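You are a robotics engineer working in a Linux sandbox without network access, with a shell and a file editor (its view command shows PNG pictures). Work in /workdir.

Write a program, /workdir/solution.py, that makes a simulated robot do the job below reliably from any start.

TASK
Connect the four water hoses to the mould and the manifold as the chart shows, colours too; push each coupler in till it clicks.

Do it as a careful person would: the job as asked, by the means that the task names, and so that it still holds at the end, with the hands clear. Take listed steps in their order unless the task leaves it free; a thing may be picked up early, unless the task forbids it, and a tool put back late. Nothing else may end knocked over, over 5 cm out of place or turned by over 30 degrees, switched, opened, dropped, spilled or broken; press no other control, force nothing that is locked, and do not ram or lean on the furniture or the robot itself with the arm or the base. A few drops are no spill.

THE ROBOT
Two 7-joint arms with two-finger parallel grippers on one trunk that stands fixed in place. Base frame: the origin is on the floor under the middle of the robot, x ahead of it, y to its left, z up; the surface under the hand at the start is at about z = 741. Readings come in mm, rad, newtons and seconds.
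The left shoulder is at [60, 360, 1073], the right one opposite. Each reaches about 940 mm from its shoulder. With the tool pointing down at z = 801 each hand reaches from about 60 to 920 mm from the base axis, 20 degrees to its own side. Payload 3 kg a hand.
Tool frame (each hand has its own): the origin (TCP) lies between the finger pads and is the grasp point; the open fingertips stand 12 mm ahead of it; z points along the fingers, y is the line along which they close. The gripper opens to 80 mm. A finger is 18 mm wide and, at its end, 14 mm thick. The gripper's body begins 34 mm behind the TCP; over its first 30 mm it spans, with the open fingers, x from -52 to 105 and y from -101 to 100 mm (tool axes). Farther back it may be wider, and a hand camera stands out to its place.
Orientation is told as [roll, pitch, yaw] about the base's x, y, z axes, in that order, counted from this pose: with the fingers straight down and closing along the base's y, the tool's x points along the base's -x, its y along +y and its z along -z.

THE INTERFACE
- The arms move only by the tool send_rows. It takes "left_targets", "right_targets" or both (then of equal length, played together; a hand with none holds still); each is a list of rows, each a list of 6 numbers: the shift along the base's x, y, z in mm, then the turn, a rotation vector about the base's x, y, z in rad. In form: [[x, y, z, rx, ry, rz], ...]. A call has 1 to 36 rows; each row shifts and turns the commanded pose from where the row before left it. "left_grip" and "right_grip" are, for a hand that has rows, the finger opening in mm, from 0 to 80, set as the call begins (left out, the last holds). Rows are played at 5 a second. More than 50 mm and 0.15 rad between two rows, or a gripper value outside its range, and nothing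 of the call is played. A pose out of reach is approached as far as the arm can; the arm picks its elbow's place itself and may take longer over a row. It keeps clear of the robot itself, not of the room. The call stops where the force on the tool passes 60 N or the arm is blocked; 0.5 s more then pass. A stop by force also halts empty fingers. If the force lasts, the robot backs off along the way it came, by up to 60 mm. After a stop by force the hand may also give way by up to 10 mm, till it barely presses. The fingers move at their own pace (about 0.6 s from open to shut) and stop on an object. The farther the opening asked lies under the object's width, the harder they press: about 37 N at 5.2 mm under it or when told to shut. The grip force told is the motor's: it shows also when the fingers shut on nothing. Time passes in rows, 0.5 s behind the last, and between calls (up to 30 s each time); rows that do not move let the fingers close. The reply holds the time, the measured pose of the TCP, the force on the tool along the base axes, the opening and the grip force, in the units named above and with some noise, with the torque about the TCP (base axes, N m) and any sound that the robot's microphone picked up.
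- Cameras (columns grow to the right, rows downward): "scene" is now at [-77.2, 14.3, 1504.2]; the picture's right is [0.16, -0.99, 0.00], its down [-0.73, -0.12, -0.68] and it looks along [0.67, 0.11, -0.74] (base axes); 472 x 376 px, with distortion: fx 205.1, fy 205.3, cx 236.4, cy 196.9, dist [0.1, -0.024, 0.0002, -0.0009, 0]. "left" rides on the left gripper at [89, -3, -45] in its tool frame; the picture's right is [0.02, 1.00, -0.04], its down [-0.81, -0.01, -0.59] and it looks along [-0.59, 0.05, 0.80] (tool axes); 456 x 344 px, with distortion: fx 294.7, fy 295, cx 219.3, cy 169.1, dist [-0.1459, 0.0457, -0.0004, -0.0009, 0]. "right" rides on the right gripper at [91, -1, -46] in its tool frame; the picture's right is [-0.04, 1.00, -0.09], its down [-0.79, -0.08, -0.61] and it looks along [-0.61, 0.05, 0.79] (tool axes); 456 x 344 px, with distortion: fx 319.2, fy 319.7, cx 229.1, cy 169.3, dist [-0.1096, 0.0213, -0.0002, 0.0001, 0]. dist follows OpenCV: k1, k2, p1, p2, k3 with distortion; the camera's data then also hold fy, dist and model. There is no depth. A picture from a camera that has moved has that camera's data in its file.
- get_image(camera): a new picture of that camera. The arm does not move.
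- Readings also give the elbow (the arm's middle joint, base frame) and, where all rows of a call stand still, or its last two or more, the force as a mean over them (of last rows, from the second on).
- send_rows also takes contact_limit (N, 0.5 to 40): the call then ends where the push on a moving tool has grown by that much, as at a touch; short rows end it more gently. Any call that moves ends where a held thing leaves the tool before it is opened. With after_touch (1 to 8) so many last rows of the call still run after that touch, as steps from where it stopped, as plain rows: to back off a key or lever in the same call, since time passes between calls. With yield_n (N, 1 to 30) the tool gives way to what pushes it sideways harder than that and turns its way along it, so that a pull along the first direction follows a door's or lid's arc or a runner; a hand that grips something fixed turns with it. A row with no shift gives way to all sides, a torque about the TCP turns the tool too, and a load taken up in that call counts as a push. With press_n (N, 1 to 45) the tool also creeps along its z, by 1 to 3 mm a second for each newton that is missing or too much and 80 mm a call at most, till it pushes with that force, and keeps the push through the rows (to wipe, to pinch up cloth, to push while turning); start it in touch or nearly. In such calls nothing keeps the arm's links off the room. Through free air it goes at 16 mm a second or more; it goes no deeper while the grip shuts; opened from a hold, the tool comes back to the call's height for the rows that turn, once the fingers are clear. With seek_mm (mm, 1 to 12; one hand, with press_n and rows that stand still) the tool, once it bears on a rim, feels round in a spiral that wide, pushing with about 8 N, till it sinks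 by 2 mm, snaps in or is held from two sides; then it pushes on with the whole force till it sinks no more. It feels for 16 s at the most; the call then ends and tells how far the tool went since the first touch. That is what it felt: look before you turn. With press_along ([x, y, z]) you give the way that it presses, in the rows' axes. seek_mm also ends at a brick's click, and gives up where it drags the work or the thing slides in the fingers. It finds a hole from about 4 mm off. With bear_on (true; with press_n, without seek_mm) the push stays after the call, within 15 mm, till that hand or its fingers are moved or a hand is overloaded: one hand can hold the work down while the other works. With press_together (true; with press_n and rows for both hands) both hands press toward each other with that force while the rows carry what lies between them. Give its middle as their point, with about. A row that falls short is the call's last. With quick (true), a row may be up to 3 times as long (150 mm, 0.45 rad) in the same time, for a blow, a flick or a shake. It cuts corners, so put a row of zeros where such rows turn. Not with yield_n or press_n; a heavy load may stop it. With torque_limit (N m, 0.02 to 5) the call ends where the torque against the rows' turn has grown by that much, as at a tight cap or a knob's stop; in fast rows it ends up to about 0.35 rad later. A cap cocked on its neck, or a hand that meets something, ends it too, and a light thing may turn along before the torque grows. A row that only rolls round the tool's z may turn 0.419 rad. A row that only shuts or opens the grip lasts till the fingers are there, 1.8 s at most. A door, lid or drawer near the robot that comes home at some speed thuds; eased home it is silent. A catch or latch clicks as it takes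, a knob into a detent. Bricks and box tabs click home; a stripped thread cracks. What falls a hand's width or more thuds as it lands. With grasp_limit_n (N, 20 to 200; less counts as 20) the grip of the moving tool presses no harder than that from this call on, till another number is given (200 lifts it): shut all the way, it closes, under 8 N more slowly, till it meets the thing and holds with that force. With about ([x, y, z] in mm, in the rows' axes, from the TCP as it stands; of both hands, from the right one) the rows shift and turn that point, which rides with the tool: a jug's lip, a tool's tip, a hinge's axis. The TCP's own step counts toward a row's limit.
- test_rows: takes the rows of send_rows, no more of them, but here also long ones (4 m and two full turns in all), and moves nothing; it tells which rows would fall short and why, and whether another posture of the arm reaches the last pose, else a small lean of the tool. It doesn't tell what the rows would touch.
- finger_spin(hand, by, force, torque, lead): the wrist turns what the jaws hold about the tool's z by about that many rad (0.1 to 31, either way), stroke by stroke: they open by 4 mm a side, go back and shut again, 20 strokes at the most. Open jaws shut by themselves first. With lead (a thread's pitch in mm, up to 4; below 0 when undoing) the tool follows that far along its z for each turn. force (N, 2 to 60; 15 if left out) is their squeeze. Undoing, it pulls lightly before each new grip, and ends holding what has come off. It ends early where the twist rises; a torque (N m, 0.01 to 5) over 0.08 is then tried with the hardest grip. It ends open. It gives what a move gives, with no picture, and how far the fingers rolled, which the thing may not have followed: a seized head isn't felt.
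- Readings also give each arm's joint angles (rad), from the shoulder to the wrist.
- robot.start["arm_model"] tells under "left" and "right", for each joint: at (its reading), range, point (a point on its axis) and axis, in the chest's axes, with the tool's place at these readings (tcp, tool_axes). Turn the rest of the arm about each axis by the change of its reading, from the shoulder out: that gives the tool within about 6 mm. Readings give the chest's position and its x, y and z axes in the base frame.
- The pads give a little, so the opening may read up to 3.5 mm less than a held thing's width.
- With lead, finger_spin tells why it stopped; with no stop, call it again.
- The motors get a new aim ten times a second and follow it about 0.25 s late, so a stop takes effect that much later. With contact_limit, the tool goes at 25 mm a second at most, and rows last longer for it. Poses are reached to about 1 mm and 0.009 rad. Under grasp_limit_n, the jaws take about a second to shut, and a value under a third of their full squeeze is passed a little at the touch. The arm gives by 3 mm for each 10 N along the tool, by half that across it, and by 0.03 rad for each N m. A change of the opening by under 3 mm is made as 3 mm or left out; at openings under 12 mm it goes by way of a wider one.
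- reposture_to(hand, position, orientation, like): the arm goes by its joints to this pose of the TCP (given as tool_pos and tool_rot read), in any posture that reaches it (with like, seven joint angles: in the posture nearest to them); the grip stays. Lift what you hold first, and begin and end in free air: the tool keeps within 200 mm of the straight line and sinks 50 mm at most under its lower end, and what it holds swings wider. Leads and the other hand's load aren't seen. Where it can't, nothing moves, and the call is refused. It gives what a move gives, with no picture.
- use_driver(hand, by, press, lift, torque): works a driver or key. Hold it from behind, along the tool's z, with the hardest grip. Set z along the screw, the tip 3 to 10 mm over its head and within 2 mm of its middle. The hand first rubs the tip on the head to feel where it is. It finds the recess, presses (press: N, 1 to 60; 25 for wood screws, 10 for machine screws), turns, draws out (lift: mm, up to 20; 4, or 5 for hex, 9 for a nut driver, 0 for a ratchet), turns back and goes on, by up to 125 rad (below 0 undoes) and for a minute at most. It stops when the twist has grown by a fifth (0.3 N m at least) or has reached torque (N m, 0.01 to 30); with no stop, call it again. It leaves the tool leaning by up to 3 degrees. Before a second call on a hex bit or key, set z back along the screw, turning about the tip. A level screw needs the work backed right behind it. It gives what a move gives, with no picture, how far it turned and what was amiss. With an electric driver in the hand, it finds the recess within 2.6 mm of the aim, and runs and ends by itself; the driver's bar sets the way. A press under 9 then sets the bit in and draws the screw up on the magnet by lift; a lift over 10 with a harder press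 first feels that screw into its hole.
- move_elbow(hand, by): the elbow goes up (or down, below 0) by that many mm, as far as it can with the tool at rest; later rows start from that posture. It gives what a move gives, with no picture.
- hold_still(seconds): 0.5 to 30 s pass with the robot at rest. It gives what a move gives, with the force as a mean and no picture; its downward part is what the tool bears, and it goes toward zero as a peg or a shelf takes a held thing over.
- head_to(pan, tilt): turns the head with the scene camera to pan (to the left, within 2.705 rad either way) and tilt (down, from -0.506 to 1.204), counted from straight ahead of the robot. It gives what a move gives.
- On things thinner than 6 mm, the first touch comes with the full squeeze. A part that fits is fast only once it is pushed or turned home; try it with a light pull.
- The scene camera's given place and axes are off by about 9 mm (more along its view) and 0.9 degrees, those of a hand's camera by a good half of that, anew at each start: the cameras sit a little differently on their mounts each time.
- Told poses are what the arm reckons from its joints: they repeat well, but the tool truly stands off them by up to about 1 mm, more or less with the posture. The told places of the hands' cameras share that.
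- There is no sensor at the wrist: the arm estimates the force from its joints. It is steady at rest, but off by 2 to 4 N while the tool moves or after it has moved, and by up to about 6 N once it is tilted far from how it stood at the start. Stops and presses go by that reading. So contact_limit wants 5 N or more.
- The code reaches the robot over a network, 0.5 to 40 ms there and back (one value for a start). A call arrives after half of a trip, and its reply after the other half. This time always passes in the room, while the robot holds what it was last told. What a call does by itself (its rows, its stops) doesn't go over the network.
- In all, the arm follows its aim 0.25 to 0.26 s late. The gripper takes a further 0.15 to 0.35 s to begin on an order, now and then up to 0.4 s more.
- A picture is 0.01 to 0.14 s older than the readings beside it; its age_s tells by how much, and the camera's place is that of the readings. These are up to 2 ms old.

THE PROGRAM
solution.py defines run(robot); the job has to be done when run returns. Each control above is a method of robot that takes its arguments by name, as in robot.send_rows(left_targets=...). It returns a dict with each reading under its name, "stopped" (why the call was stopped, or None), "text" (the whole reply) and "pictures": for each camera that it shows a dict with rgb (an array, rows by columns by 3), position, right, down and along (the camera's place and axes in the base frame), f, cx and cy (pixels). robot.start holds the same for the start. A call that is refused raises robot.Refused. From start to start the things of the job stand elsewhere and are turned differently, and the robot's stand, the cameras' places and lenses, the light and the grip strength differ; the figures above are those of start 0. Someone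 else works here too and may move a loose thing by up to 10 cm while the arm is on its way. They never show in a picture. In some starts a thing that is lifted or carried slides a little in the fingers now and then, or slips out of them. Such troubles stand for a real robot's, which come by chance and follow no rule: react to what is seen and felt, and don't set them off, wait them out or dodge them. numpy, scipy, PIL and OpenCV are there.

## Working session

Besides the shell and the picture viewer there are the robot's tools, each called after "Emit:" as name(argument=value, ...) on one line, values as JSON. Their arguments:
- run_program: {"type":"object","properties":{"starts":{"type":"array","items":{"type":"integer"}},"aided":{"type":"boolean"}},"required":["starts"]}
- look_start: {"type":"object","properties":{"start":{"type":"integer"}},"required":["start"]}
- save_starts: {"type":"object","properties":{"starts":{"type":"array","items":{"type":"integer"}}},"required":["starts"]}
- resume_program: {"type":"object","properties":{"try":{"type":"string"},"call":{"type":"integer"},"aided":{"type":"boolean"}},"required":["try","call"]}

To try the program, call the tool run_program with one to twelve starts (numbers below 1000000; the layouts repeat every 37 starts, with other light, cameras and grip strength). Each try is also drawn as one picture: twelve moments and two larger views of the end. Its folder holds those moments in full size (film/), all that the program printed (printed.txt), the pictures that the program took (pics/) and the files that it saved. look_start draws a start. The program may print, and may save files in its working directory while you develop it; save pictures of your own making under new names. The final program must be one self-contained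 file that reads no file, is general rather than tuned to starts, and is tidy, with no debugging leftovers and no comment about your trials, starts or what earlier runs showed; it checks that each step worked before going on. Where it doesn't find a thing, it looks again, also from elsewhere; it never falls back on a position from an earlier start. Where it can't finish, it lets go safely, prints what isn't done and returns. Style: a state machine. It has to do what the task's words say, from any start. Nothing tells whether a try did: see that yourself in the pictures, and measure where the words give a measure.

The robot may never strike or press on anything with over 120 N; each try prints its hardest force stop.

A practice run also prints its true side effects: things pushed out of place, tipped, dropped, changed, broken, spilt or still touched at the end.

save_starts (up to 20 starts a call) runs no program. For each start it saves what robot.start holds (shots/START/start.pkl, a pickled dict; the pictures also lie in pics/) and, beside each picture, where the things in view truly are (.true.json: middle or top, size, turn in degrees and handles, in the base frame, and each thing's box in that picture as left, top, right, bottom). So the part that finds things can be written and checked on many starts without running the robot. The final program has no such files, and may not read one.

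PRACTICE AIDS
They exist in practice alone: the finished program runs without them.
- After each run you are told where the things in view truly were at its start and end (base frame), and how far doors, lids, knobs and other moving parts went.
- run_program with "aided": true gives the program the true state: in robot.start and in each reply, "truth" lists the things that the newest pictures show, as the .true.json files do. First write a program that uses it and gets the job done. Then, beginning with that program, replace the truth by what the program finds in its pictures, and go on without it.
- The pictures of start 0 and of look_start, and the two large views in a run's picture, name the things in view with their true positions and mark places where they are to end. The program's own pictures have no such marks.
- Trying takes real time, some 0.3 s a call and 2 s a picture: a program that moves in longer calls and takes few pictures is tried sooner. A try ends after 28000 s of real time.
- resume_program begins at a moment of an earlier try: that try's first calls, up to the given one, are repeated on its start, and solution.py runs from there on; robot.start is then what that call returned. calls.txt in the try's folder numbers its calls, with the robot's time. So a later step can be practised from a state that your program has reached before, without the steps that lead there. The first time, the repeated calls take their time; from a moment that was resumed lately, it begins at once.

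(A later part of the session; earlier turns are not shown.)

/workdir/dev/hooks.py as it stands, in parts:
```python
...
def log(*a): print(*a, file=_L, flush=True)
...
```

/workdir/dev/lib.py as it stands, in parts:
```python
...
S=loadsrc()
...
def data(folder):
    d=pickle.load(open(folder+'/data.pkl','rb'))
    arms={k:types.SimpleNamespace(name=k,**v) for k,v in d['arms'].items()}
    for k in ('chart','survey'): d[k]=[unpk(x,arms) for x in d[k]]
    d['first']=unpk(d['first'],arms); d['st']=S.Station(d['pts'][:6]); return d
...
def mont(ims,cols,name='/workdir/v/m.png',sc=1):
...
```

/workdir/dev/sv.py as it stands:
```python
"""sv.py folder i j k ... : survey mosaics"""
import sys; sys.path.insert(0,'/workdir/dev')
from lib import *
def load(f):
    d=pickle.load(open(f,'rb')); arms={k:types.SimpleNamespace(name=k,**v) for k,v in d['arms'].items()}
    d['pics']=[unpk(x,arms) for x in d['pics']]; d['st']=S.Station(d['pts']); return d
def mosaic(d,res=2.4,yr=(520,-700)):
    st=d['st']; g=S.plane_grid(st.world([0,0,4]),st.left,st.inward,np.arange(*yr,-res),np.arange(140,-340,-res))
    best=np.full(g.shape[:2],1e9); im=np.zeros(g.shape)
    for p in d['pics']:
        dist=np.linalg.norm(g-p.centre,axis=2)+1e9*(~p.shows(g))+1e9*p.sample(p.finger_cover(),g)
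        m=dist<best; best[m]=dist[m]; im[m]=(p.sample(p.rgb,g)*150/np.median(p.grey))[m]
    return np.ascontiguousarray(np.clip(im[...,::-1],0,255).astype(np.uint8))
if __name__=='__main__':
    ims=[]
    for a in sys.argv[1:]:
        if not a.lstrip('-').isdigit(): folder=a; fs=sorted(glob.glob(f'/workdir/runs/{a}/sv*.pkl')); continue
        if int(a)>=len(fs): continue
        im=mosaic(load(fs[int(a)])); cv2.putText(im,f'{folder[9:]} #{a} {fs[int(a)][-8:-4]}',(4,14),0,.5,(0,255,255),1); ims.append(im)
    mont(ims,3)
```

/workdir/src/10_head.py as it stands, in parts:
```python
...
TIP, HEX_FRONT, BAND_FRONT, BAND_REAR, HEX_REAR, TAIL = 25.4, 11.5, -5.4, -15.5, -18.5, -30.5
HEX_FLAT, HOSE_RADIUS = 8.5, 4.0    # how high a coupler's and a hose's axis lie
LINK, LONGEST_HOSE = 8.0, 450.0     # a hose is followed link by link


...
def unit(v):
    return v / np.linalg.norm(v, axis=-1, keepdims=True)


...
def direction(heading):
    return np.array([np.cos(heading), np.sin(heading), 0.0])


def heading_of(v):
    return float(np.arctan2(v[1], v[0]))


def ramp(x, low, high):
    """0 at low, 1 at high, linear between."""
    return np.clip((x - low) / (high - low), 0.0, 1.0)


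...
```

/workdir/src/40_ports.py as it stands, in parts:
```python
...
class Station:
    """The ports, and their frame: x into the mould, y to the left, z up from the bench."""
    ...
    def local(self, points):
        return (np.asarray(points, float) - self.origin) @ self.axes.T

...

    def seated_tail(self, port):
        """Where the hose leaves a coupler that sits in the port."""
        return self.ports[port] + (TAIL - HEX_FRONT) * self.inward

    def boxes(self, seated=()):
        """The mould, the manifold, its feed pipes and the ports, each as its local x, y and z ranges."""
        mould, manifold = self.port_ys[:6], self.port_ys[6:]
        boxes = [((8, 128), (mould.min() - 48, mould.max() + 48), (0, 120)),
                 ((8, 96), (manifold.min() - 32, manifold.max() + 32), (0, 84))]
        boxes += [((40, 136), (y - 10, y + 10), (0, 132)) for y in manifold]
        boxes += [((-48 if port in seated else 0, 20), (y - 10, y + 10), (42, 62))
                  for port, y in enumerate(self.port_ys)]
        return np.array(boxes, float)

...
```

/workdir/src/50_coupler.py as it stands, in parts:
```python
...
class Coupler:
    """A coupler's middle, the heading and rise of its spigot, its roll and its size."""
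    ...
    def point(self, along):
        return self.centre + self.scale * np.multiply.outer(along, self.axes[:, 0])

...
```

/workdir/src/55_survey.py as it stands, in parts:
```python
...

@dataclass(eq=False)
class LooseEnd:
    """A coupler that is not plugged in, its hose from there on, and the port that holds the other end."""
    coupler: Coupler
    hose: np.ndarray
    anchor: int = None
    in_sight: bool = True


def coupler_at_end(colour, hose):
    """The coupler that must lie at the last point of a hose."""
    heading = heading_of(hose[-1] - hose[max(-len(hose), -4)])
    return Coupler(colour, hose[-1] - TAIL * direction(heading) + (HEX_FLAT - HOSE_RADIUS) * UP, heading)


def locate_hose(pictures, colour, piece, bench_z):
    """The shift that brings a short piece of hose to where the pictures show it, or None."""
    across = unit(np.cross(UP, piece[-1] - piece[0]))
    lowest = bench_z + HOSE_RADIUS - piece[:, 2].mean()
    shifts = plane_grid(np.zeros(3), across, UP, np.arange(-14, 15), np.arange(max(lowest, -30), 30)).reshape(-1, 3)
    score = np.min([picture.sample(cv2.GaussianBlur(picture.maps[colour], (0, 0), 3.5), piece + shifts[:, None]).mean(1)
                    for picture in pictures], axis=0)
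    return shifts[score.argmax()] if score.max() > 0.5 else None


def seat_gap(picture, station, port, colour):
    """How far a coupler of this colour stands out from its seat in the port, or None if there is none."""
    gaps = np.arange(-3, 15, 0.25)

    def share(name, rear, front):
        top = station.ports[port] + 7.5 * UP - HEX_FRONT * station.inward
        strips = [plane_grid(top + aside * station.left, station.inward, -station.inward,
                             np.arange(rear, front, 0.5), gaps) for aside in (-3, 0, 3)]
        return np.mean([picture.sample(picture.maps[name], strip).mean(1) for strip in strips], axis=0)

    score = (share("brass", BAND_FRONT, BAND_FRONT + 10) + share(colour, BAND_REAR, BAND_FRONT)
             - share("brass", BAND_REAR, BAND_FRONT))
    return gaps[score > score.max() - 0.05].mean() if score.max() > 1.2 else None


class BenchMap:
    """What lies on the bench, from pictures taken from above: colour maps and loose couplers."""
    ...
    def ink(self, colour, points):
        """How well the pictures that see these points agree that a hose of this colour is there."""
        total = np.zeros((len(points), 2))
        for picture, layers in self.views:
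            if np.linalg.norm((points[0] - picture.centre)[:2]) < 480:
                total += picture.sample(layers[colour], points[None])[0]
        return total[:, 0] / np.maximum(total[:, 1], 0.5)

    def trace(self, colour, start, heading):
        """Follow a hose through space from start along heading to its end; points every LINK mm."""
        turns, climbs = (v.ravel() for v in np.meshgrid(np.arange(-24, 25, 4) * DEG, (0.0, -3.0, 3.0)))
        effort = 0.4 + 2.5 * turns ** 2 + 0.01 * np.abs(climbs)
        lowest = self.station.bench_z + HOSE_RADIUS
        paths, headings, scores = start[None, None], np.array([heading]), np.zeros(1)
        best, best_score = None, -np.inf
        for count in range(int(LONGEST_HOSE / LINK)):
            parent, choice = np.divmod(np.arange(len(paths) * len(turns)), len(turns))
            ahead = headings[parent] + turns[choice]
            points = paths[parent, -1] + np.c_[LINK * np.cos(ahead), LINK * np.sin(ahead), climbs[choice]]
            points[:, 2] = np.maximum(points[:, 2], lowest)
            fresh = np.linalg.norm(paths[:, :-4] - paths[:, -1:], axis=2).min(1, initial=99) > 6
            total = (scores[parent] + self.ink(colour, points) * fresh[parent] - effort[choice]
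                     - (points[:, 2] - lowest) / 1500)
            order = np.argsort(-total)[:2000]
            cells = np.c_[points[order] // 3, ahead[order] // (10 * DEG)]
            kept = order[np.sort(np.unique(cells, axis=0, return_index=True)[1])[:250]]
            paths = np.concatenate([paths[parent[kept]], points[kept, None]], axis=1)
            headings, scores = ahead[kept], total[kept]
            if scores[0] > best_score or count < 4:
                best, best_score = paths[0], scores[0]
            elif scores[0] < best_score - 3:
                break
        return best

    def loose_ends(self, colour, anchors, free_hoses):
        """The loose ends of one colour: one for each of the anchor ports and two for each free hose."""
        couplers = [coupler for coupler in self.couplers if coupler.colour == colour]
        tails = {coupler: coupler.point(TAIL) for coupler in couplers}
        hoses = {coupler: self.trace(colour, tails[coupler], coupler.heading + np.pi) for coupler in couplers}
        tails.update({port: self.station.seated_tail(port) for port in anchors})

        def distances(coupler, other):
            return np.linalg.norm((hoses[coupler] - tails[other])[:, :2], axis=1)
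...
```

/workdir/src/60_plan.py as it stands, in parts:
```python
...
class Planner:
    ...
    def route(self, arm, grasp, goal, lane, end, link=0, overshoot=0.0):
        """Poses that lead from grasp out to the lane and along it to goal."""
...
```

View /workdir/v/m.png

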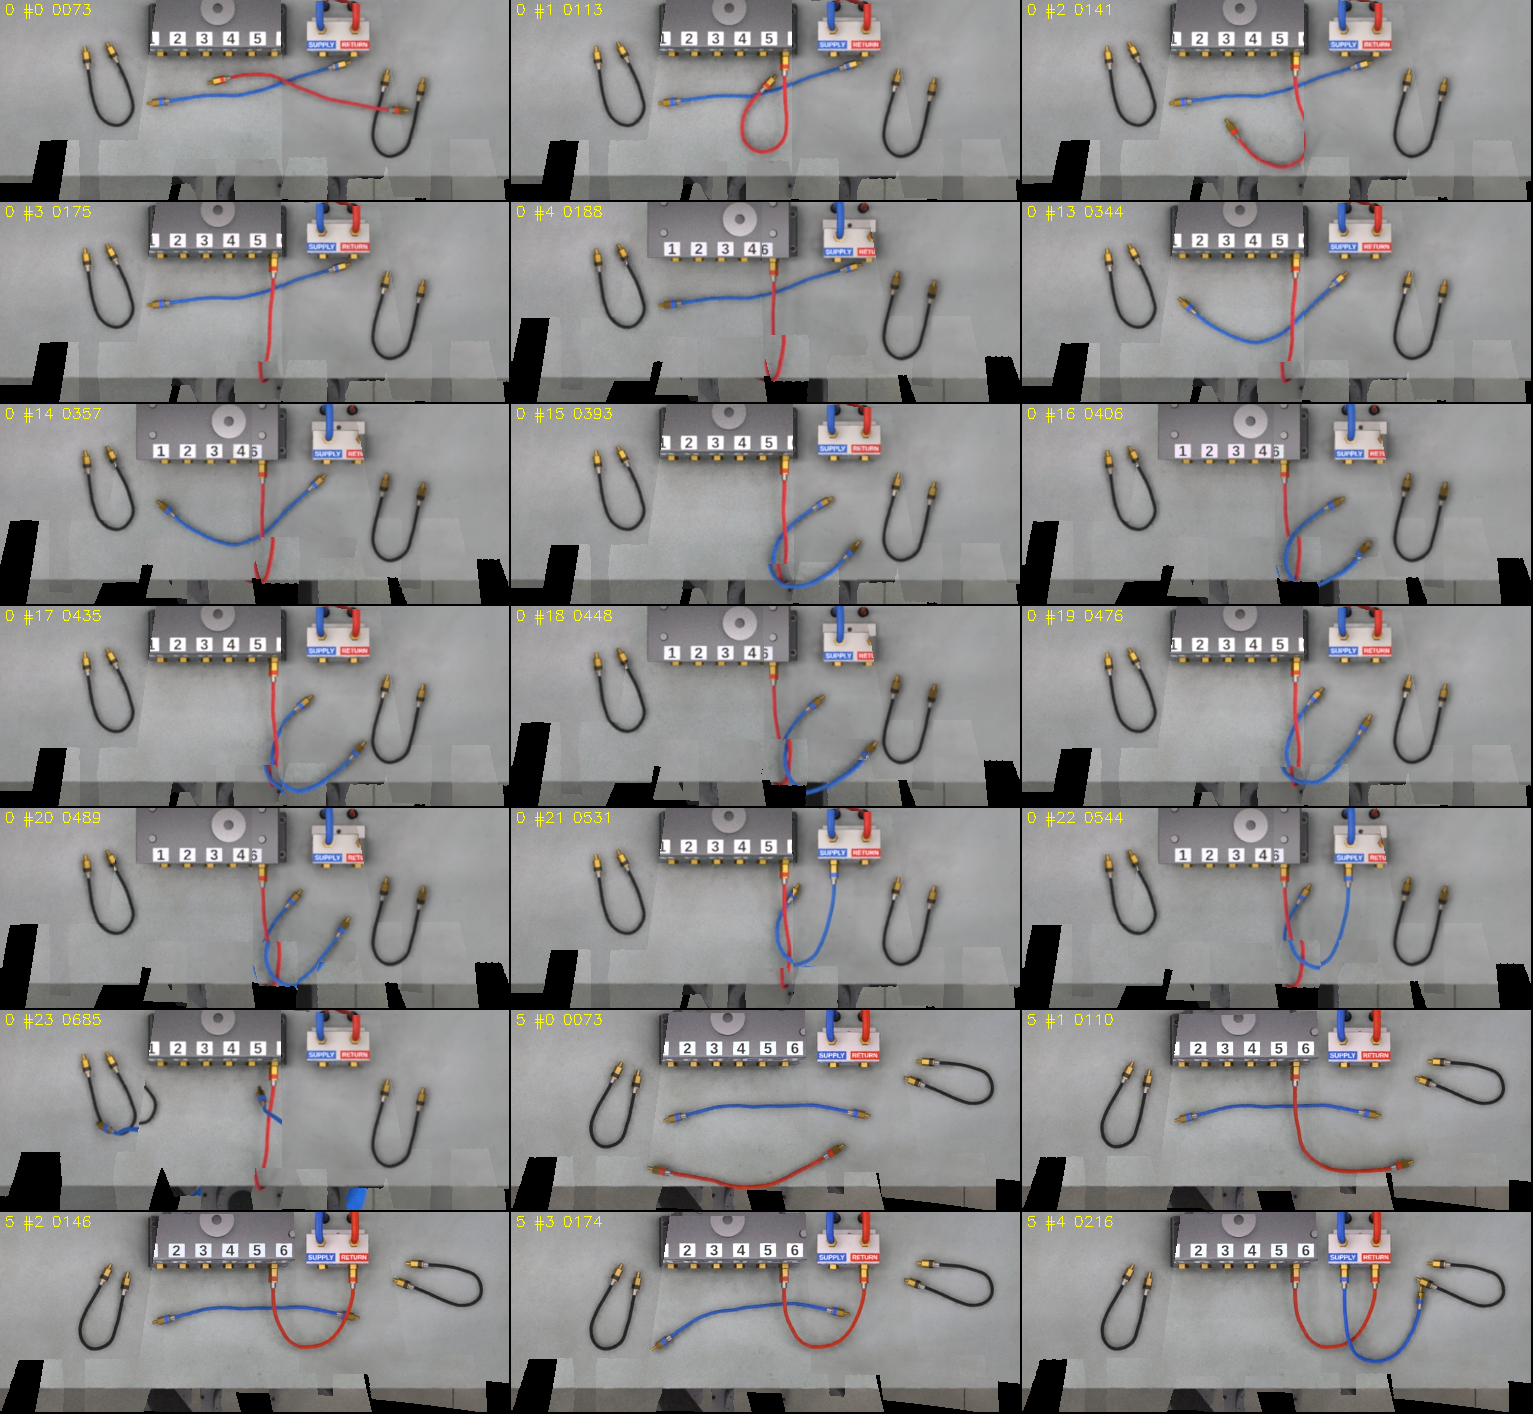

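```bash
cd /workdir && python - <<'E'
import re
s=open('src/55_survey.py').read()
a=s.index('@dataclass(eq=False)\nclass LooseEnd'); b=s.index('def locate_hose')
s=s[:a]+'''@dataclass(eq=False)
class Hose:
    """A hose that is not yet connected: its path from the first coupler's tail to the second's."""
    path: np.ndarray
    couplers: list
    in_sight: list          # the couplers that were seen lying loose
    anchor: int = None      # the port in which the second coupler sits

    @property
    def colour(self):
        return self.couplers[0].colour


def length_of(path):
    return np.linalg.norm(np.diff(path, axis=0), axis=1).sum()


def resampled(path, count):
    """So many evenly spaced points along the path."""
    along = np.r_[0, np.cumsum(np.linalg.norm(np.diff(path, axis=0), axis=1))]
    return np.stack([np.interp(np.linspace(0, along[-1], count), along, column) for column in path.T], axis=1)


def joined(one, other, length):
    """(misfit, path) of a hose of about this length that was traced from both its ends."""
    gaps = np.linalg.norm((one[:, None] - other)[..., :2], axis=2)
    lengths = LINK * np.add.outer(np.arange(len(one)), np.arange(len(other))) + gaps
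    opposed = unit(np.gradient(one, axis=0)) @ unit(np.gradient(other, axis=0)).T
    misfit = gaps + 0.5 * np.abs(lengths - length) + 25 * (1 + opposed)
    first, second = np.unravel_index(misfit.argmin(), misfit.shape)
    return misfit.min(), np.r_[one[:first + 1], other[second::-1]]


def prolonged(path, length):
    """The path, carried straight on till it is this long."""
    ahead = direction(heading_of(path[-1] - path[-4]))
    return np.r_[path, [path[-1] + max(length - length_of(path), 1.0) * ahead]]


'''+s[b:]
a=s.index('    def loose_ends')
s=s[:a]+'''    def hoses(self, colour, anchors, free_hoses):
        """The hoses of one colour: one from each of the anchor ports, and so many that lie free."""
        loose = [coupler for coupler in self.couplers if coupler.colour == colour]
        ports = {self.station.seated_coupler(port, colour): port for port in anchors}
        traces = {coupler: self.trace(coupler) for coupler in [*loose, *ports]}
        joins = {(one, other): joined(traces[one], traces[other], HOSE_LENGTHS[colour])
                 for one, other in itertools.permutations(traces, 2)}
        count = len(anchors)
        padded = loose + [None] * (count + 2 * free_hoses - len(loose))
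        pairings = [list(zip(order, ports)) + list(zip(order[count::2], order[count + 1::2]))
                    for order in itertools.permutations(padded)]
        for pair in min(pairings, key=lambda pairs: sum(joins[pair][0] if pair in joins else 70 for pair in pairs)):
            one, other = pair
            if pair in joins:
                path = joins[pair][1]
            elif one or other:
                other = one or other
                path = prolonged(traces[other], HOSE_LENGTHS[colour])[::-1]
                heading = heading_of(path[0] - path[1])
                one = Coupler(colour, path[0] - TAIL * direction(heading), heading)
            else:
                continue
            yield Hose(resampled(path, round(length_of(path) / LINK) + 1), [one, other],
                       [coupler for coupler in (one, other) if coupler in loose], ports.get(other))


'''
s=s.replace('''    def trace(self, colour, start, heading):
        """Follow a hose through space from start along heading to its end; points every LINK mm."""''','''    def trace(self, coupler):
        """Follow a hose through space from its coupler as far as it is seen; points every LINK mm."""''')
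s=s.replace("start[None, None], np.array([heading]), np.zeros(1)","coupler.point(TAIL)[None, None], np.array([coupler.heading + np.pi]), np.zeros(1)")
s=s.replace("self.ink(colour, points) * fresh","self.ink(coupler.colour, points) * fresh")
s=s.replace("int(LONGEST_HOSE / LINK)","int(1.1 * HOSE_LENGTHS[coupler.colour] / LINK)")
open('src/55_survey.py','w').write(s)
s=open('src/10_head.py').read()
s=s.replace("LINK, LONGEST_HOSE = 8.0, 450.0     # a hose is followed link by link\n",'''LINK = 8.0                          # a hose is followed link by link
HOSE_LENGTHS = {"black": 340.0, "blue": 385.0, "red": 385.0}    # roughly, between the couplers
''')
open('src/10_head.py','w').write(s)
s=open('src/40_ports.py').read()
a=s.index('    def seated_tail'); b=s.index('    def boxes')
s=s[:a]+'''    def seated_coupler(self, port, colour="", gap=0.0):
        """A coupler in the port, gap mm short of its seat."""
        return Coupler(colour, self.ports[port] - (HEX_FRONT + gap) * self.inward, self.heading)

'''+s[b:]
open('src/40_ports.py','w').write(s)
E
cat > dev/hs.py <<'E'
"""helpers: hoses of a survey, drawing"""
import sys; sys.path.insert(0,'/workdir/dev')
from sv import *
CIRCUIT=[('black',0,2),('black',1,4),('blue',3,6),('red',5,7)]
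MATES={a:b for _,*p in CIRCUIT for a,b in (p,p[::-1])}
def hoses_of(d):
    bm=S.BenchMap(d['pics'],d['st'],d['seated']); out=[]
    for col in S.COLOURS:
        ports=[p for l in CIRCUIT if l[0]==col for p in l[1:] if p not in d['seated']]
        anchors=[MATES[p] for p in ports if MATES[p] in d['seated']]
        out+=list(bm.hoses(col,anchors,(len(ports)-len(anchors))//2))
    return bm,out
def px(xy,res=2.4): 
    xy=np.atleast_2d(xy); return np.c_[(520-xy[:,1])/res,(140-xy[:,0])/res].round().astype(np.int32)
def line(im,xy,col,t=1): cv2.polylines(im,[px(xy)],False,col,t,cv2.LINE_AA)
def cline(im,z,col,t=1): line(im,np.c_[z.real,z.imag],col,t)
def initial():
    for f in sorted(glob.glob('/workdir/runs/010_*')+glob.glob('/workdir/runs/009_*')):
        try: d=data(f)
        except Exception: continue
        d['pics']=d['survey']; d['st']=S.Station(d['pts']); d['seated']={}; d['name']=f.split('_start')[1]; yield d
E
cat > /tmp/a.py <<'E'
import sys; sys.path.insert(0,'/workdir/dev')
from hs import *
import re
ims=[]
for d in initial():
    bm,hs=hoses_of(d); im=mosaic(d)
    print(d['name'],[(h.colour,round(S.length_of(h.path)),len(h.in_sight),round(d['st'].local(h.path)[:,2].max())) for h in hs])
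    for h in hs: line(im,d['st'].local(h.path),(0,255,0))
    ims.append(im)
mont(ims,3)
# recorded moves
recs=[]
for run in ('011_start5','011_start0'):
    L=open(f'runs/{run}/log.txt').read().split('\n'); fs=sorted(glob.glob(f'runs/{run}/sv*.pkl')); ns=[int(f[-8:-4]) for f in fs]
    idx=[i for i,l in enumerate(L) if ' choose ' in l and 'route' in l]
    for i in idx[:12]:
        j=next((k for k in range(i,len(L)) if ' survey ' in L[k]),None)
        if j is None or any('RAISED' in l for l in L[i:j]): continue
        n=int(L[i].split()[0]); k=ns.index(n)
        a,b=load(fs[k]),load(fs[k+1])
        recs.append(dict(run=run,n=n,line=L[i],st=a['st'],before=hoses_of(a)[1],after=hoses_of(b)[1],im=mosaic(b)))
pickle.dump(recs,open('/tmp/recs.pkl','wb')); print(len(recs))
E
python /tmp/a.py
```

```text
Traceback (most recent call last):
  File "/tmp/a.py", line 2, in <module>
    from hs import *
  File "/workdir/dev/hs.py", line 3, in <module>
    from sv import *
  File "/workdir/dev/sv.py", line 3, in <module>
    from lib import *
  File "/workdir/dev/lib.py", line 6, in <module>
    S=loadsrc()
  File "/workdir/dev/lib.py", line 4, in loadsrc
    for f in sorted(glob.glob('/workdir/src/*.py')): exec(compile(open(f).read(),f,'exec'),m.__dict__)
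                                                     ~~~~^^^^^^^^^^^^^^^^^^^^^^^^^^^^^^^^^^^^^^^^^^^^^
  File "/workdir/src/60_plan.py", line 11, in <module>
    class Move:
  File "/workdir/src/60_plan.py", line 14, in Move
    end: LooseEnd
         ^^^^^^^^
NameError: name 'LooseEnd' is not defined
```

View /workdir/v/m.png

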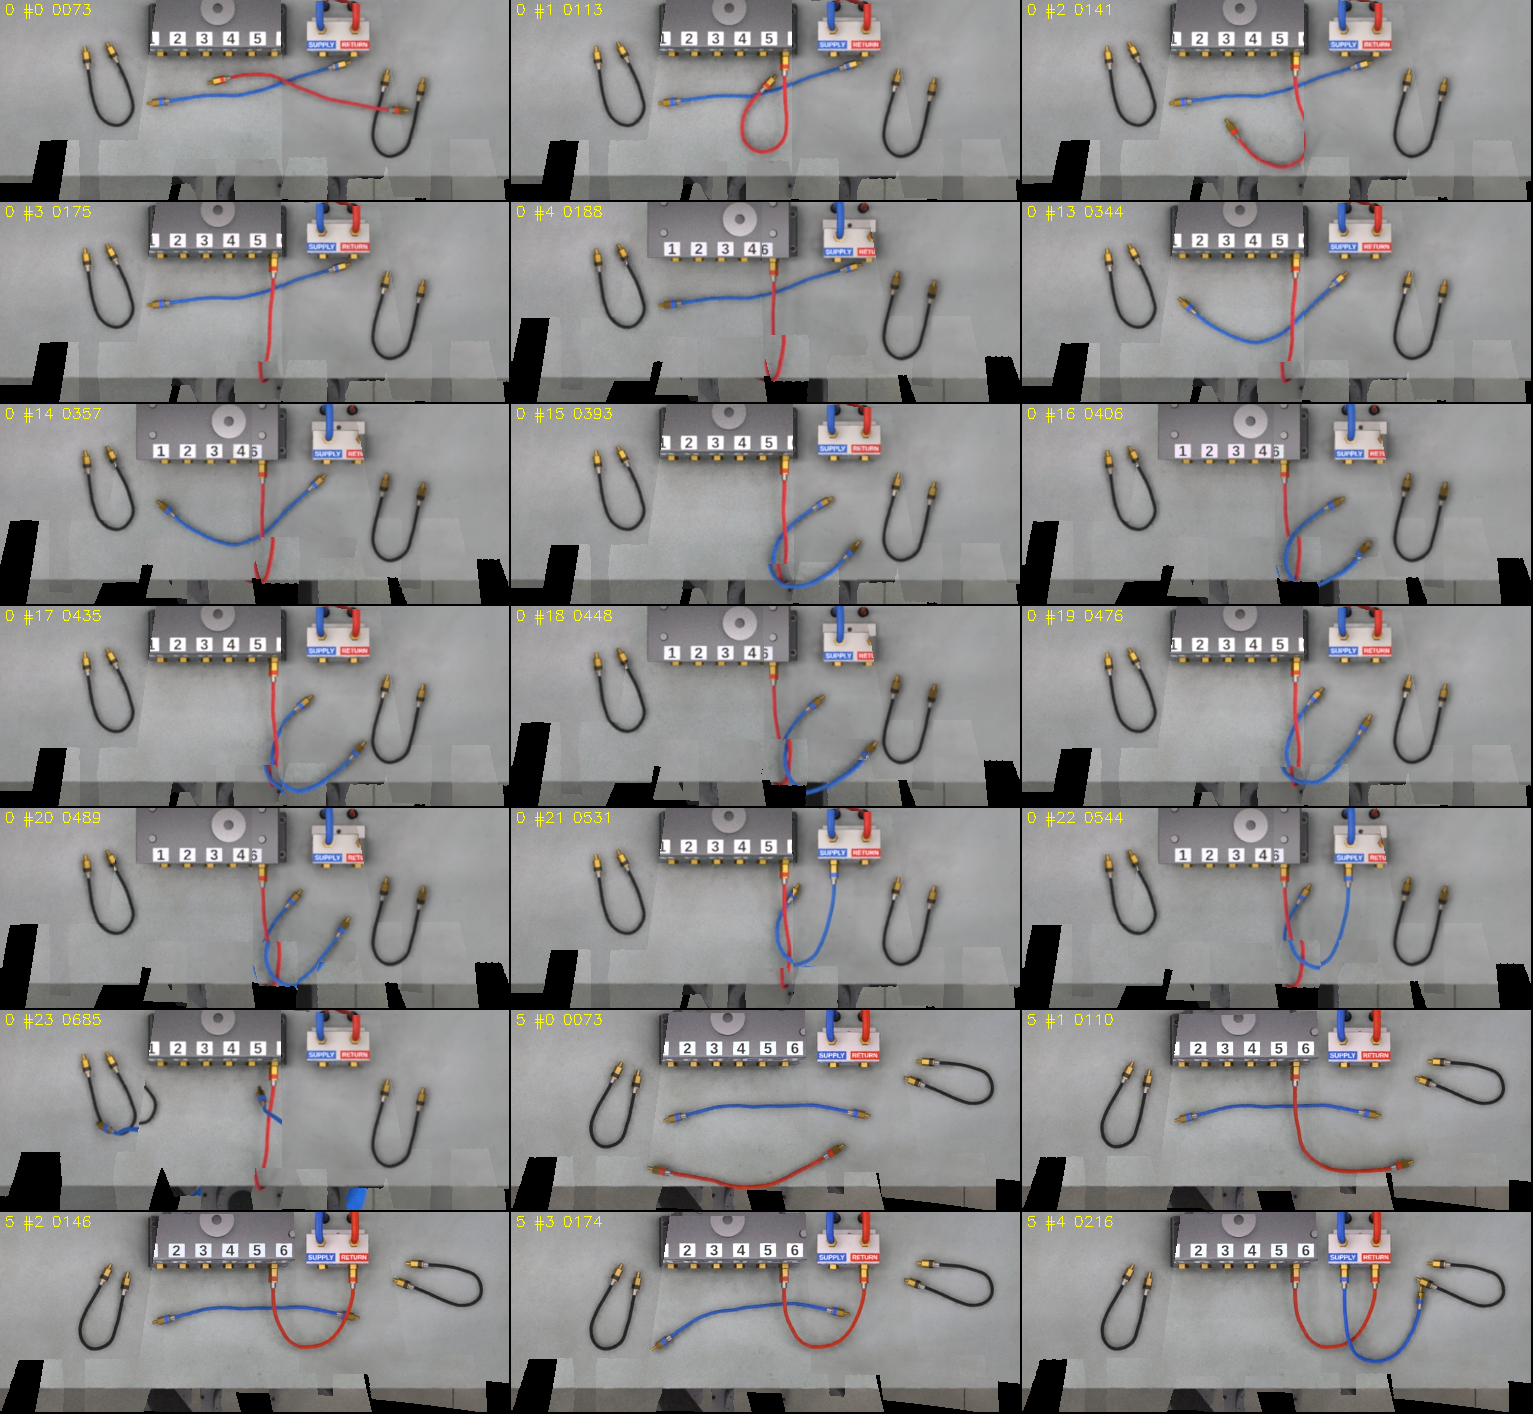

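```bash
cd /workdir && cp src/60_plan.py dev/old_plan.py && sed -i 's/end: LooseEnd/end: Hose/' src/60_plan.py && python /tmp/a.py && python - <<'E'
import sys; sys.path.insert(0,'/workdir/dev')
from hs import *
for r in pickle.load(open('/tmp/recs.pkl','rb')): print(r['line'][24:])
E
```

```text
0 [('blue', 395, 2, 8), ('red', 388, 2, 12), ('black', 345, 2, 8), ('black', 347, 2, 8)]
14 [('blue', 392, 2, 8), ('red', 389, 2, 12), ('black', 340, 2, 8), ('black', 346, 2, 8)]
1 [('blue', 391, 2, 8), ('red', 386, 2, 8), ('black', 344, 2, 18), ('black', 346, 2, 8)]
10 [('blue', 396, 2, 12), ('red', 394, 2, 12), ('black', 344, 2, 8), ('black', 347, 2, 8)]
11 [('blue', 392, 2, 8), ('red', 388, 2, 8), ('black', 344, 2, 8), ('black', 345, 2, 8)]
12 [('blue', 390, 2, 8), ('red', 388, 2, 8), ('black', 347, 2, 8), ('black', 347, 2, 12)]
2 [('blue', 392, 2, 8), ('red', 390, 2, 8), ('black', 340, 2, 8), ('black', 344, 2, 12)]
3 [('blue', 391, 2, 12), ('red', 386, 2, 8), ('black', 347, 2, 8), ('black', 340, 2, 8)]
4 [('blue', 393, 2, 8), ('red', 392, 2, 12), ('black', 338, 2, 42), ('black', 345, 2, 8)]
5 [('blue', 390, 2, 8), ('red', 389, 2, 8), ('black', 344, 2, 8), ('black', 346, 2, 8)]
7 [('blue', 393, 2, 12), ('red', 388, 2, 8), ('black', 345, 2, 8), ('black', 347, 2, 8)]
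8 [('blue', 391, 2, 8), ('red', 387, 2, 9), ('black', 345, 2, 8), ('black', 344, 2, 8)]
9 [('blue', 395, 2, 8), ('red', 393, 2, 8), ('black', 344, 2, 8), ('black', 346, 2, 8)]
19
 0 left red[-242.8  163.     8.5] h76.8 anchor None port 5 link None cost 2.6 lean 25 route [-244  159]@77 [-244  159]@77 [-200 -120]@0 [-125 -120]@0
ss 0 right red[-228.3 -393.8    8.5] h-73.2 anchor 5 port 7 link None cost 1.8 lean 25 route [-229 -390]@-73 [-229 -390]@-73 [-125 -323]@0
ss 0 left blu[-117.3  125.7    8.5] h106.8 anchor None port None link 3 cost 1.8 lean 0 route [-104   73]@-53 [-150   73]@-53 [-140  113]@-53
ss 0 left blu[-173.1  158.2    8.5] h129.3 anchor None port 6 link None cost 2.9 lean 25 route [-171  155]@129 [-200  155]@129 [-200 -257]@0 [-125 -257]@0
ss 0 right blu[ -63.2 -434.1    8.5] h-5.7 anchor 6 port None link None cost 1.3 lean 33 route [ -67 -434]@-6 [-150 -434]@-6 [-140 -434]@-120
ss 0 right blu[-162.1 -502.3    8.5] h-58.2 anchor 6 port None link None cost 1.2 lean 25 route [-164 -499]@-58 [-164 -499]@-58 [-140 -459]@-173
ss 0 right blu[-179.1 -596.2    8.5] h-88.2 anchor 6 port None link None cost 1.3 lean 25 route [-179 -592]@-88 [-178 -589]@-88 [-140 -552]@-203
ss 0 right blu[-158.9 -597.3    8.5] h-80.7 anchor 6 port None link None cost 1.3 lean 25 route [-160 -593]@-81 [-160 -593]@-81 [-140 -553]@-195
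ss 0 right blu[-158.  -594.     8.5] h-80.7 anchor 6 port None link None cost 1.3 lean 25 route [-159 -590]@-81 [-159 -590]@-81 [-140 -550]@-195
ss 0 right blu[-157.5 -588.9    8.5] h-80.7 anchor 6 port None link None cost 1.4 lean 25 route [-158 -585]@-81 [-158 -585]@-81 [-140 -545]@-195
ss 0 right blu[-156.6 -588.4    8.5] h-80.7 anchor 6 port None link None cost 1.3 lean 25 route [-157 -584]@-81 [-157 -584]@-81 [-140 -544]@-195
ss 0 right blu[-159.4 -593.7    8.5] h-80.7 anchor 6 port None link None cost 1.3 lean 25 route [-160 -590]@-81 [-160 -590]@-81 [-140 -550]@-195
 0 right red[-122.5 -436.     8.5] h-89.9 anchor None port 5 link None cost 2.7 lean 25 route [-122 -432]@-90 [-250 -432]@-90 [-250 -120]@-0 [-125 -120]@-0
ss 0 left red[-56.2 -96.7   8.5] h-44.9 anchor 5 port None link 7 cost 1.7 lean 0 route [-124  -43]@-27 [-150  -43]@-27 [-210  -43]@-27
ss 0 left red[-164.2   17.4    8.5] h37.6 anchor 5 port None link None cost 1.1 lean 25 route [-167   15]@38 [-167   15]@38 [-175  -25]@152
ss 1 left blu[-103.4  141.2    8.5] h97.6 anchor None port None link 3 cost 2.4 lean 0 route [-98  87]@47 [-150   87]@47 [-140   87]@47
ss 1 right blu[-206.7 -297.2    8.5] h-44.9 anchor None port None link 3 cost 1.4 lean 0 route [-249 -264]@-38 [-249 -264]@-38 [-245 -304]@-38
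ss 1 right blu[-200.2 -342.2    8.5] h-44.9 anchor None port None link 3 cost 1.4 lean 0 route [-242 -308]@-37 [-242 -308]@-37 [-175 -268]@-37
ss 1 right blu[-140.9 -304.7    8.5] h-29.9 anchor None port 6 link None cost 2.7 lean 25 route [-144 -303]@-30 [-150 -303]@-30 [-125 -257]@-0
```

```bash
cd /workdir && sed -i 's/{"black": 340.0, "blue": 385.0, "red": 385.0}/{"black": 345.0, "blue": 390.0, "red": 390.0}/' src/10_head.py && cat > /tmp/sim.py <<'E'
import sys; sys.path.insert(0,'/workdir/dev')
from hs import *
import re,time
DEG=S.DEG
N=15
P=dict(stiff=6e5,weight=150.,lo=120.,hi=220.,eps=0.1,steps=60,rounds=2)
class Chains:
    def __init__(s,nodes,anchored):
        s.nodes=nodes; links=np.diff(nodes); s.lengths=np.abs(links); s.angles=np.unwrap(np.angle(links)); s.slip=np.zeros(nodes.shape)
        s.anchored=anchored
    def drag(s,held=None):
        l=s.lengths.mean(); k=np.arange(N)
        d=np.full(s.nodes.shape,l); d[:,[0,-1]]=P['weight']
        if s.anchored: d*=S.ramp((N-1-k)*l,P['lo'],P['hi'])
        if held is not None:
            d*=S.ramp(np.abs(k-held[:,None]-.5)*l,P['lo'],P['hi']); d[np.abs(k-held[:,None]-.5)<1]=1e5
        if s.anchored: d[:,-2:]=1e5
        return d
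    def step(s,rest,drag):
        D=np.diff(np.eye(N+1)[2:],axis=0); K=P['stiff']/s.lengths.mean()*D.T@D
        for _ in range(P['rounds']):
            w=drag/np.maximum(s.slip,P['eps'])
            J=np.concatenate([np.broadcast_to([1,1j],(len(rest),N,2)),1j*np.tri(N,N-1,-1)*np.diff(s.nodes)[:,None]],2)
            Jt=(J.conj()*w[...,None]).transpose(0,2,1)
            g=(Jt@(s.nodes-rest)[...,None]).real+(s.angles@K[2:])[...,None]
            c=np.linalg.solve((Jt@J).real+K,-g)[...,0]
            c/=np.maximum(np.abs(c[:,2:]).max(1,keepdims=True)/.3,1)
            s.angles=s.angles+c[:,2:]
            s.nodes=np.cumsum(np.c_[s.nodes[:,0]+c[:,0]+1j*c[:,1],s.lengths*np.exp(1j*s.angles)],1)
            s.slip=np.abs(s.nodes-rest)
    def lead(s,held,tracks):
        start=s.nodes; drag=s.drag(held); pin=np.abs(np.arange(N)-held[:,None]-.5)<1
        T=np.stack([S.resampled(t*[1,1,60],P['steps'])/[1,1,60] for t in tracks],1)
        p=(T[...,0]+1j*T[...,1])[...,None]; a=T[...,2:]
        for k in range(1,len(T)): s.step(np.where(pin,p[k]+(start-p[0])*np.exp(1j*(a[k]-a[0])),s.nodes),drag)
    def release(s):
        d=s.drag(); s.slip=s.slip+1
        for _ in range(15): s.step(s.nodes,d)
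def chain(st,h):
    p=st.local(np.r_[[h.couplers[0].centre],S.resampled(h.path,N-2),[h.couplers[1].centre]]); return p[:,0]+1j*p[:,1]
recs=pickle.load(open('/tmp/recs.pkl','rb')); cases=[]
for i,r in enumerate(recs):
    if i in (1,8,9,10,11): continue
    m=re.search(r'(red|blu|bla)\[(.*?)\] h(\S+) anchor (\S+) port (\S+) link (\S+)',r['line']); st=r['st']
    c=np.array(m[2].split(),float); route=np.array([[*map(float,a.split()),float(b)*DEG] for a,b in re.findall(r'\[([^\]]*)\]@(\S+)',r['line'])])
    h=[h for h in r['before'] if h.colour[:3]==m[1]][0]; ch=chain(st,h); z=c[0]+1j*c[1]
    if abs(ch[-1]-z)<abs(ch[0]-z): ch=ch[::-1]
    port=eval(m[5]); link=eval(m[6])
    if port is not None: route=np.r_[route,[[-15.5,route[-1,1],0]]]
    af=chain(st,[h for h in r['after'] if h.colour[:3]==m[1]][0])
    cases.append(dict(ch=ch,route=route,port=port,held=0 if link is None else int(1+link*8/32),anch=h.anchor is not None,af=af,im=r['im'],i=i))
def sim(c):
    s=Chains(c['ch'][None],c['anch']); s.lead(np.array([c['held']]),[c['route']])
    if c['port'] is None: s.release()
    return s.nodes[0]
def err(c,n): return min(np.abs(n-c['af']).mean(),np.abs(n-c['af'][::-1]).mean())
if __name__=='__main__':
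    for stiff in (1.5e5,3e5,6e5,12e5):
        for w in (100,200,400,800):
            P.update(stiff=stiff,weight=w); e=[err(c,sim(c)) for c in cases]; print(stiff,w,np.round(e).astype(int),round(np.mean(e),1))
E
python /tmp/sim.py
```

```text
150000.0 100 [ 81  20 138  25  71  30  29  63  30  94  61  16  18  12] 49.2
150000.0 200 [ 82  21 139  25  72  32  31  62  30  93  61  16  18  12] 49.6
150000.0 400 [ 83  22 139  26  73  32  31  60  30  93  61  16  18  13] 49.8
150000.0 800 [ 83  24 140  26  73  32  31  60  30  93  61  16  18  13] 50.0
300000.0 100 [ 72  21 126  38  73  37  35  64  28 106  60  15  17   9] 50.2
300000.0 200 [ 73  23 127  41  76  41  38  64  28 109  60  15  17   9] 51.4
300000.0 400 [ 74  24 127  42  77  41  39  63  28 109  60  15  17   9] 51.8
300000.0 800 [ 74  26 127  42  77  42  39  62  28 109  60  15  17   9] 52.0
600000.0 100 [ 58  21 101  40  66  46  43  25  26 108  60  13  16   6] 45.1
600000.0 200 [ 59  23 113  41  76  50  46  26  26 106  60  14  16   7] 47.4
600000.0 400 [ 60  26 114  44  80  52  48  31  26 105  60  14  16   7] 48.7
600000.0 800 [ 60  26 114  45  80  53  49  36  26 105  60  14  16   7] 49.4
1200000.0 100 [50 22 76 30 47 51 48 46 12 92 61 12 13  7] 40.6
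1200000.0 200 [57 24 68 34 53 56 51 31 22 93 60 13 13  8] 41.6
1200000.0 400 [ 58  26 105  37  72  62  57  30  25  96  59  13  13   8] 47.2
1200000.0 800 [ 59  27 107  38  83  63  58  30  25  98  59  13  13   8] 48.6
```

```bash
cd /workdir && cat > /tmp/b.py <<'E'
import sys; sys.path.insert(0,'/tmp')
from sim import *
P.update(rounds=5)
for lo,hi in ((120,220),(60,200),(0,100)):
  for stiff in (3e5,6e5,12e5,24e5):
    for w in (15,30,60,120):
        P.update(stiff=stiff,weight=w,lo=lo,hi=hi); e=[err(c,sim(c)) for c in cases]
        if np.mean(e)<40: print(lo,stiff,w,np.round(e).astype(int),round(np.mean(e),1))
P.update(stiff=12e5,weight=60,lo=120,hi=220)
ims=[]
for c in cases:
    im=c['im'].copy(); cline(im,c['ch'],(255,255,255)); cline(im,sim(c),(0,255,0)); line(im,c['route'],(0,255,255)); ims.append(im)
mont(ims,3)
E
python /tmp/b.py
```

```text
120 2400000.0 120 [10 22 44 21 39 44 45 48 27 58 60 17 20 24] 34.2
60 2400000.0 120 [10 22 48 24 43 45 45 50 26 61 61 17 14 24] 35.0
0 2400000.0 120 [11 22 52 26 46 43 40 52 28 65 62 17 11 24] 35.7
```

View /workdir/v/m.png

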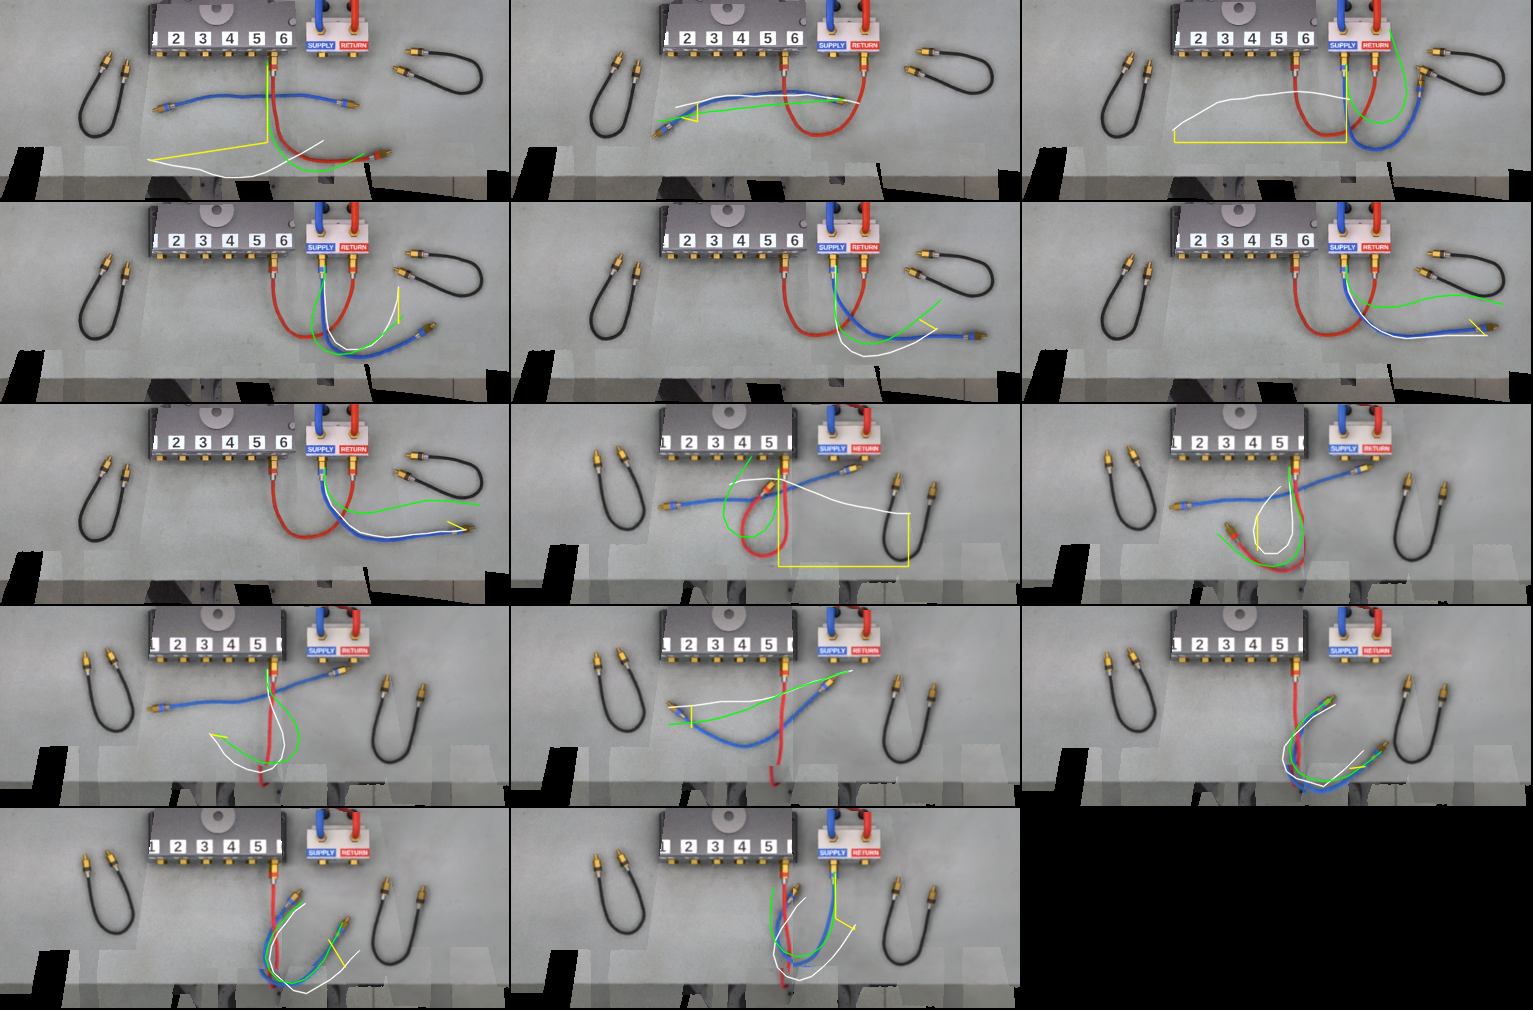

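```bash
cd /workdir && sed -i "s/d\[:,\[0,-1\]\]=P\['weight'\]/d[:,[0,-1]]=P['weight']*(1-P.get('sp',0)); d[:,[1,-2]]+=P['weight']*P.get('sp',0)/" /tmp/sim.py && cat > /tmp/b.py <<'E'
import sys; sys.path.insert(0,'/tmp')
from sim import *
import itertools
cs=[cases[i] for i in (0,2,7,8,11,12,13)]
res=[]
for rounds,eps,(lo,hi),stiff,w,sp in itertools.product((2,5),(.1,.3),((120,220),(60,200)),(12e5,18e5,26e5,40e5),(80,140,220,340),(0,.4)):
    P.update(stiff=stiff,weight=w,lo=lo,hi=hi,rounds=rounds,eps=eps,sp=sp); e=[err(c,sim(c)) for c in cs]
    res.append((round(np.mean(e),1),rounds,eps,lo,stiff,w,sp,np.round(e).astype(int).tolist()))
for r in sorted(res)[:14]: print(*r)
E
time python /tmp/b.py
```

```text
19.4 5 0.3 120 4000000.0 340 0 [30, 22, 38, 12, 12, 11, 12]
19.6 5 0.1 120 4000000.0 340 0 [32, 22, 37, 12, 12, 12, 12]
20.1 5 0.3 60 4000000.0 340 0 [30, 25, 39, 14, 12, 9, 12]
20.1 5 0.3 120 4000000.0 340 0.4 [25, 28, 37, 16, 11, 9, 14]
20.3 5 0.1 60 4000000.0 340 0 [32, 25, 39, 13, 12, 10, 12]
20.3 5 0.1 120 4000000.0 340 0.4 [28, 28, 37, 16, 10, 10, 13]
20.5 5 0.3 60 4000000.0 340 0.4 [25, 31, 39, 16, 11, 8, 13]
20.7 5 0.1 60 4000000.0 340 0.4 [28, 30, 39, 16, 11, 8, 13]
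21.9 5 0.3 120 2600000.0 220 0 [31, 39, 43, 12, 12, 7, 10]
21.9 5 0.3 120 2600000.0 220 0.4 [28, 42, 41, 13, 11, 6, 12]
22.2 5 0.1 120 2600000.0 220 0.4 [29, 42, 42, 12, 11, 7, 12]
22.3 5 0.1 120 2600000.0 220 0 [33, 38, 43, 11, 12, 8, 11]
22.8 2 0.3 120 4000000.0 340 0 [39, 29, 39, 19, 12, 11, 12]
22.8 2 0.3 120 4000000.0 340 0.4 [34, 30, 36, 23, 12, 9, 15]
real	0m19.891s
user	0m20.072s
sys	0m0.020s
```

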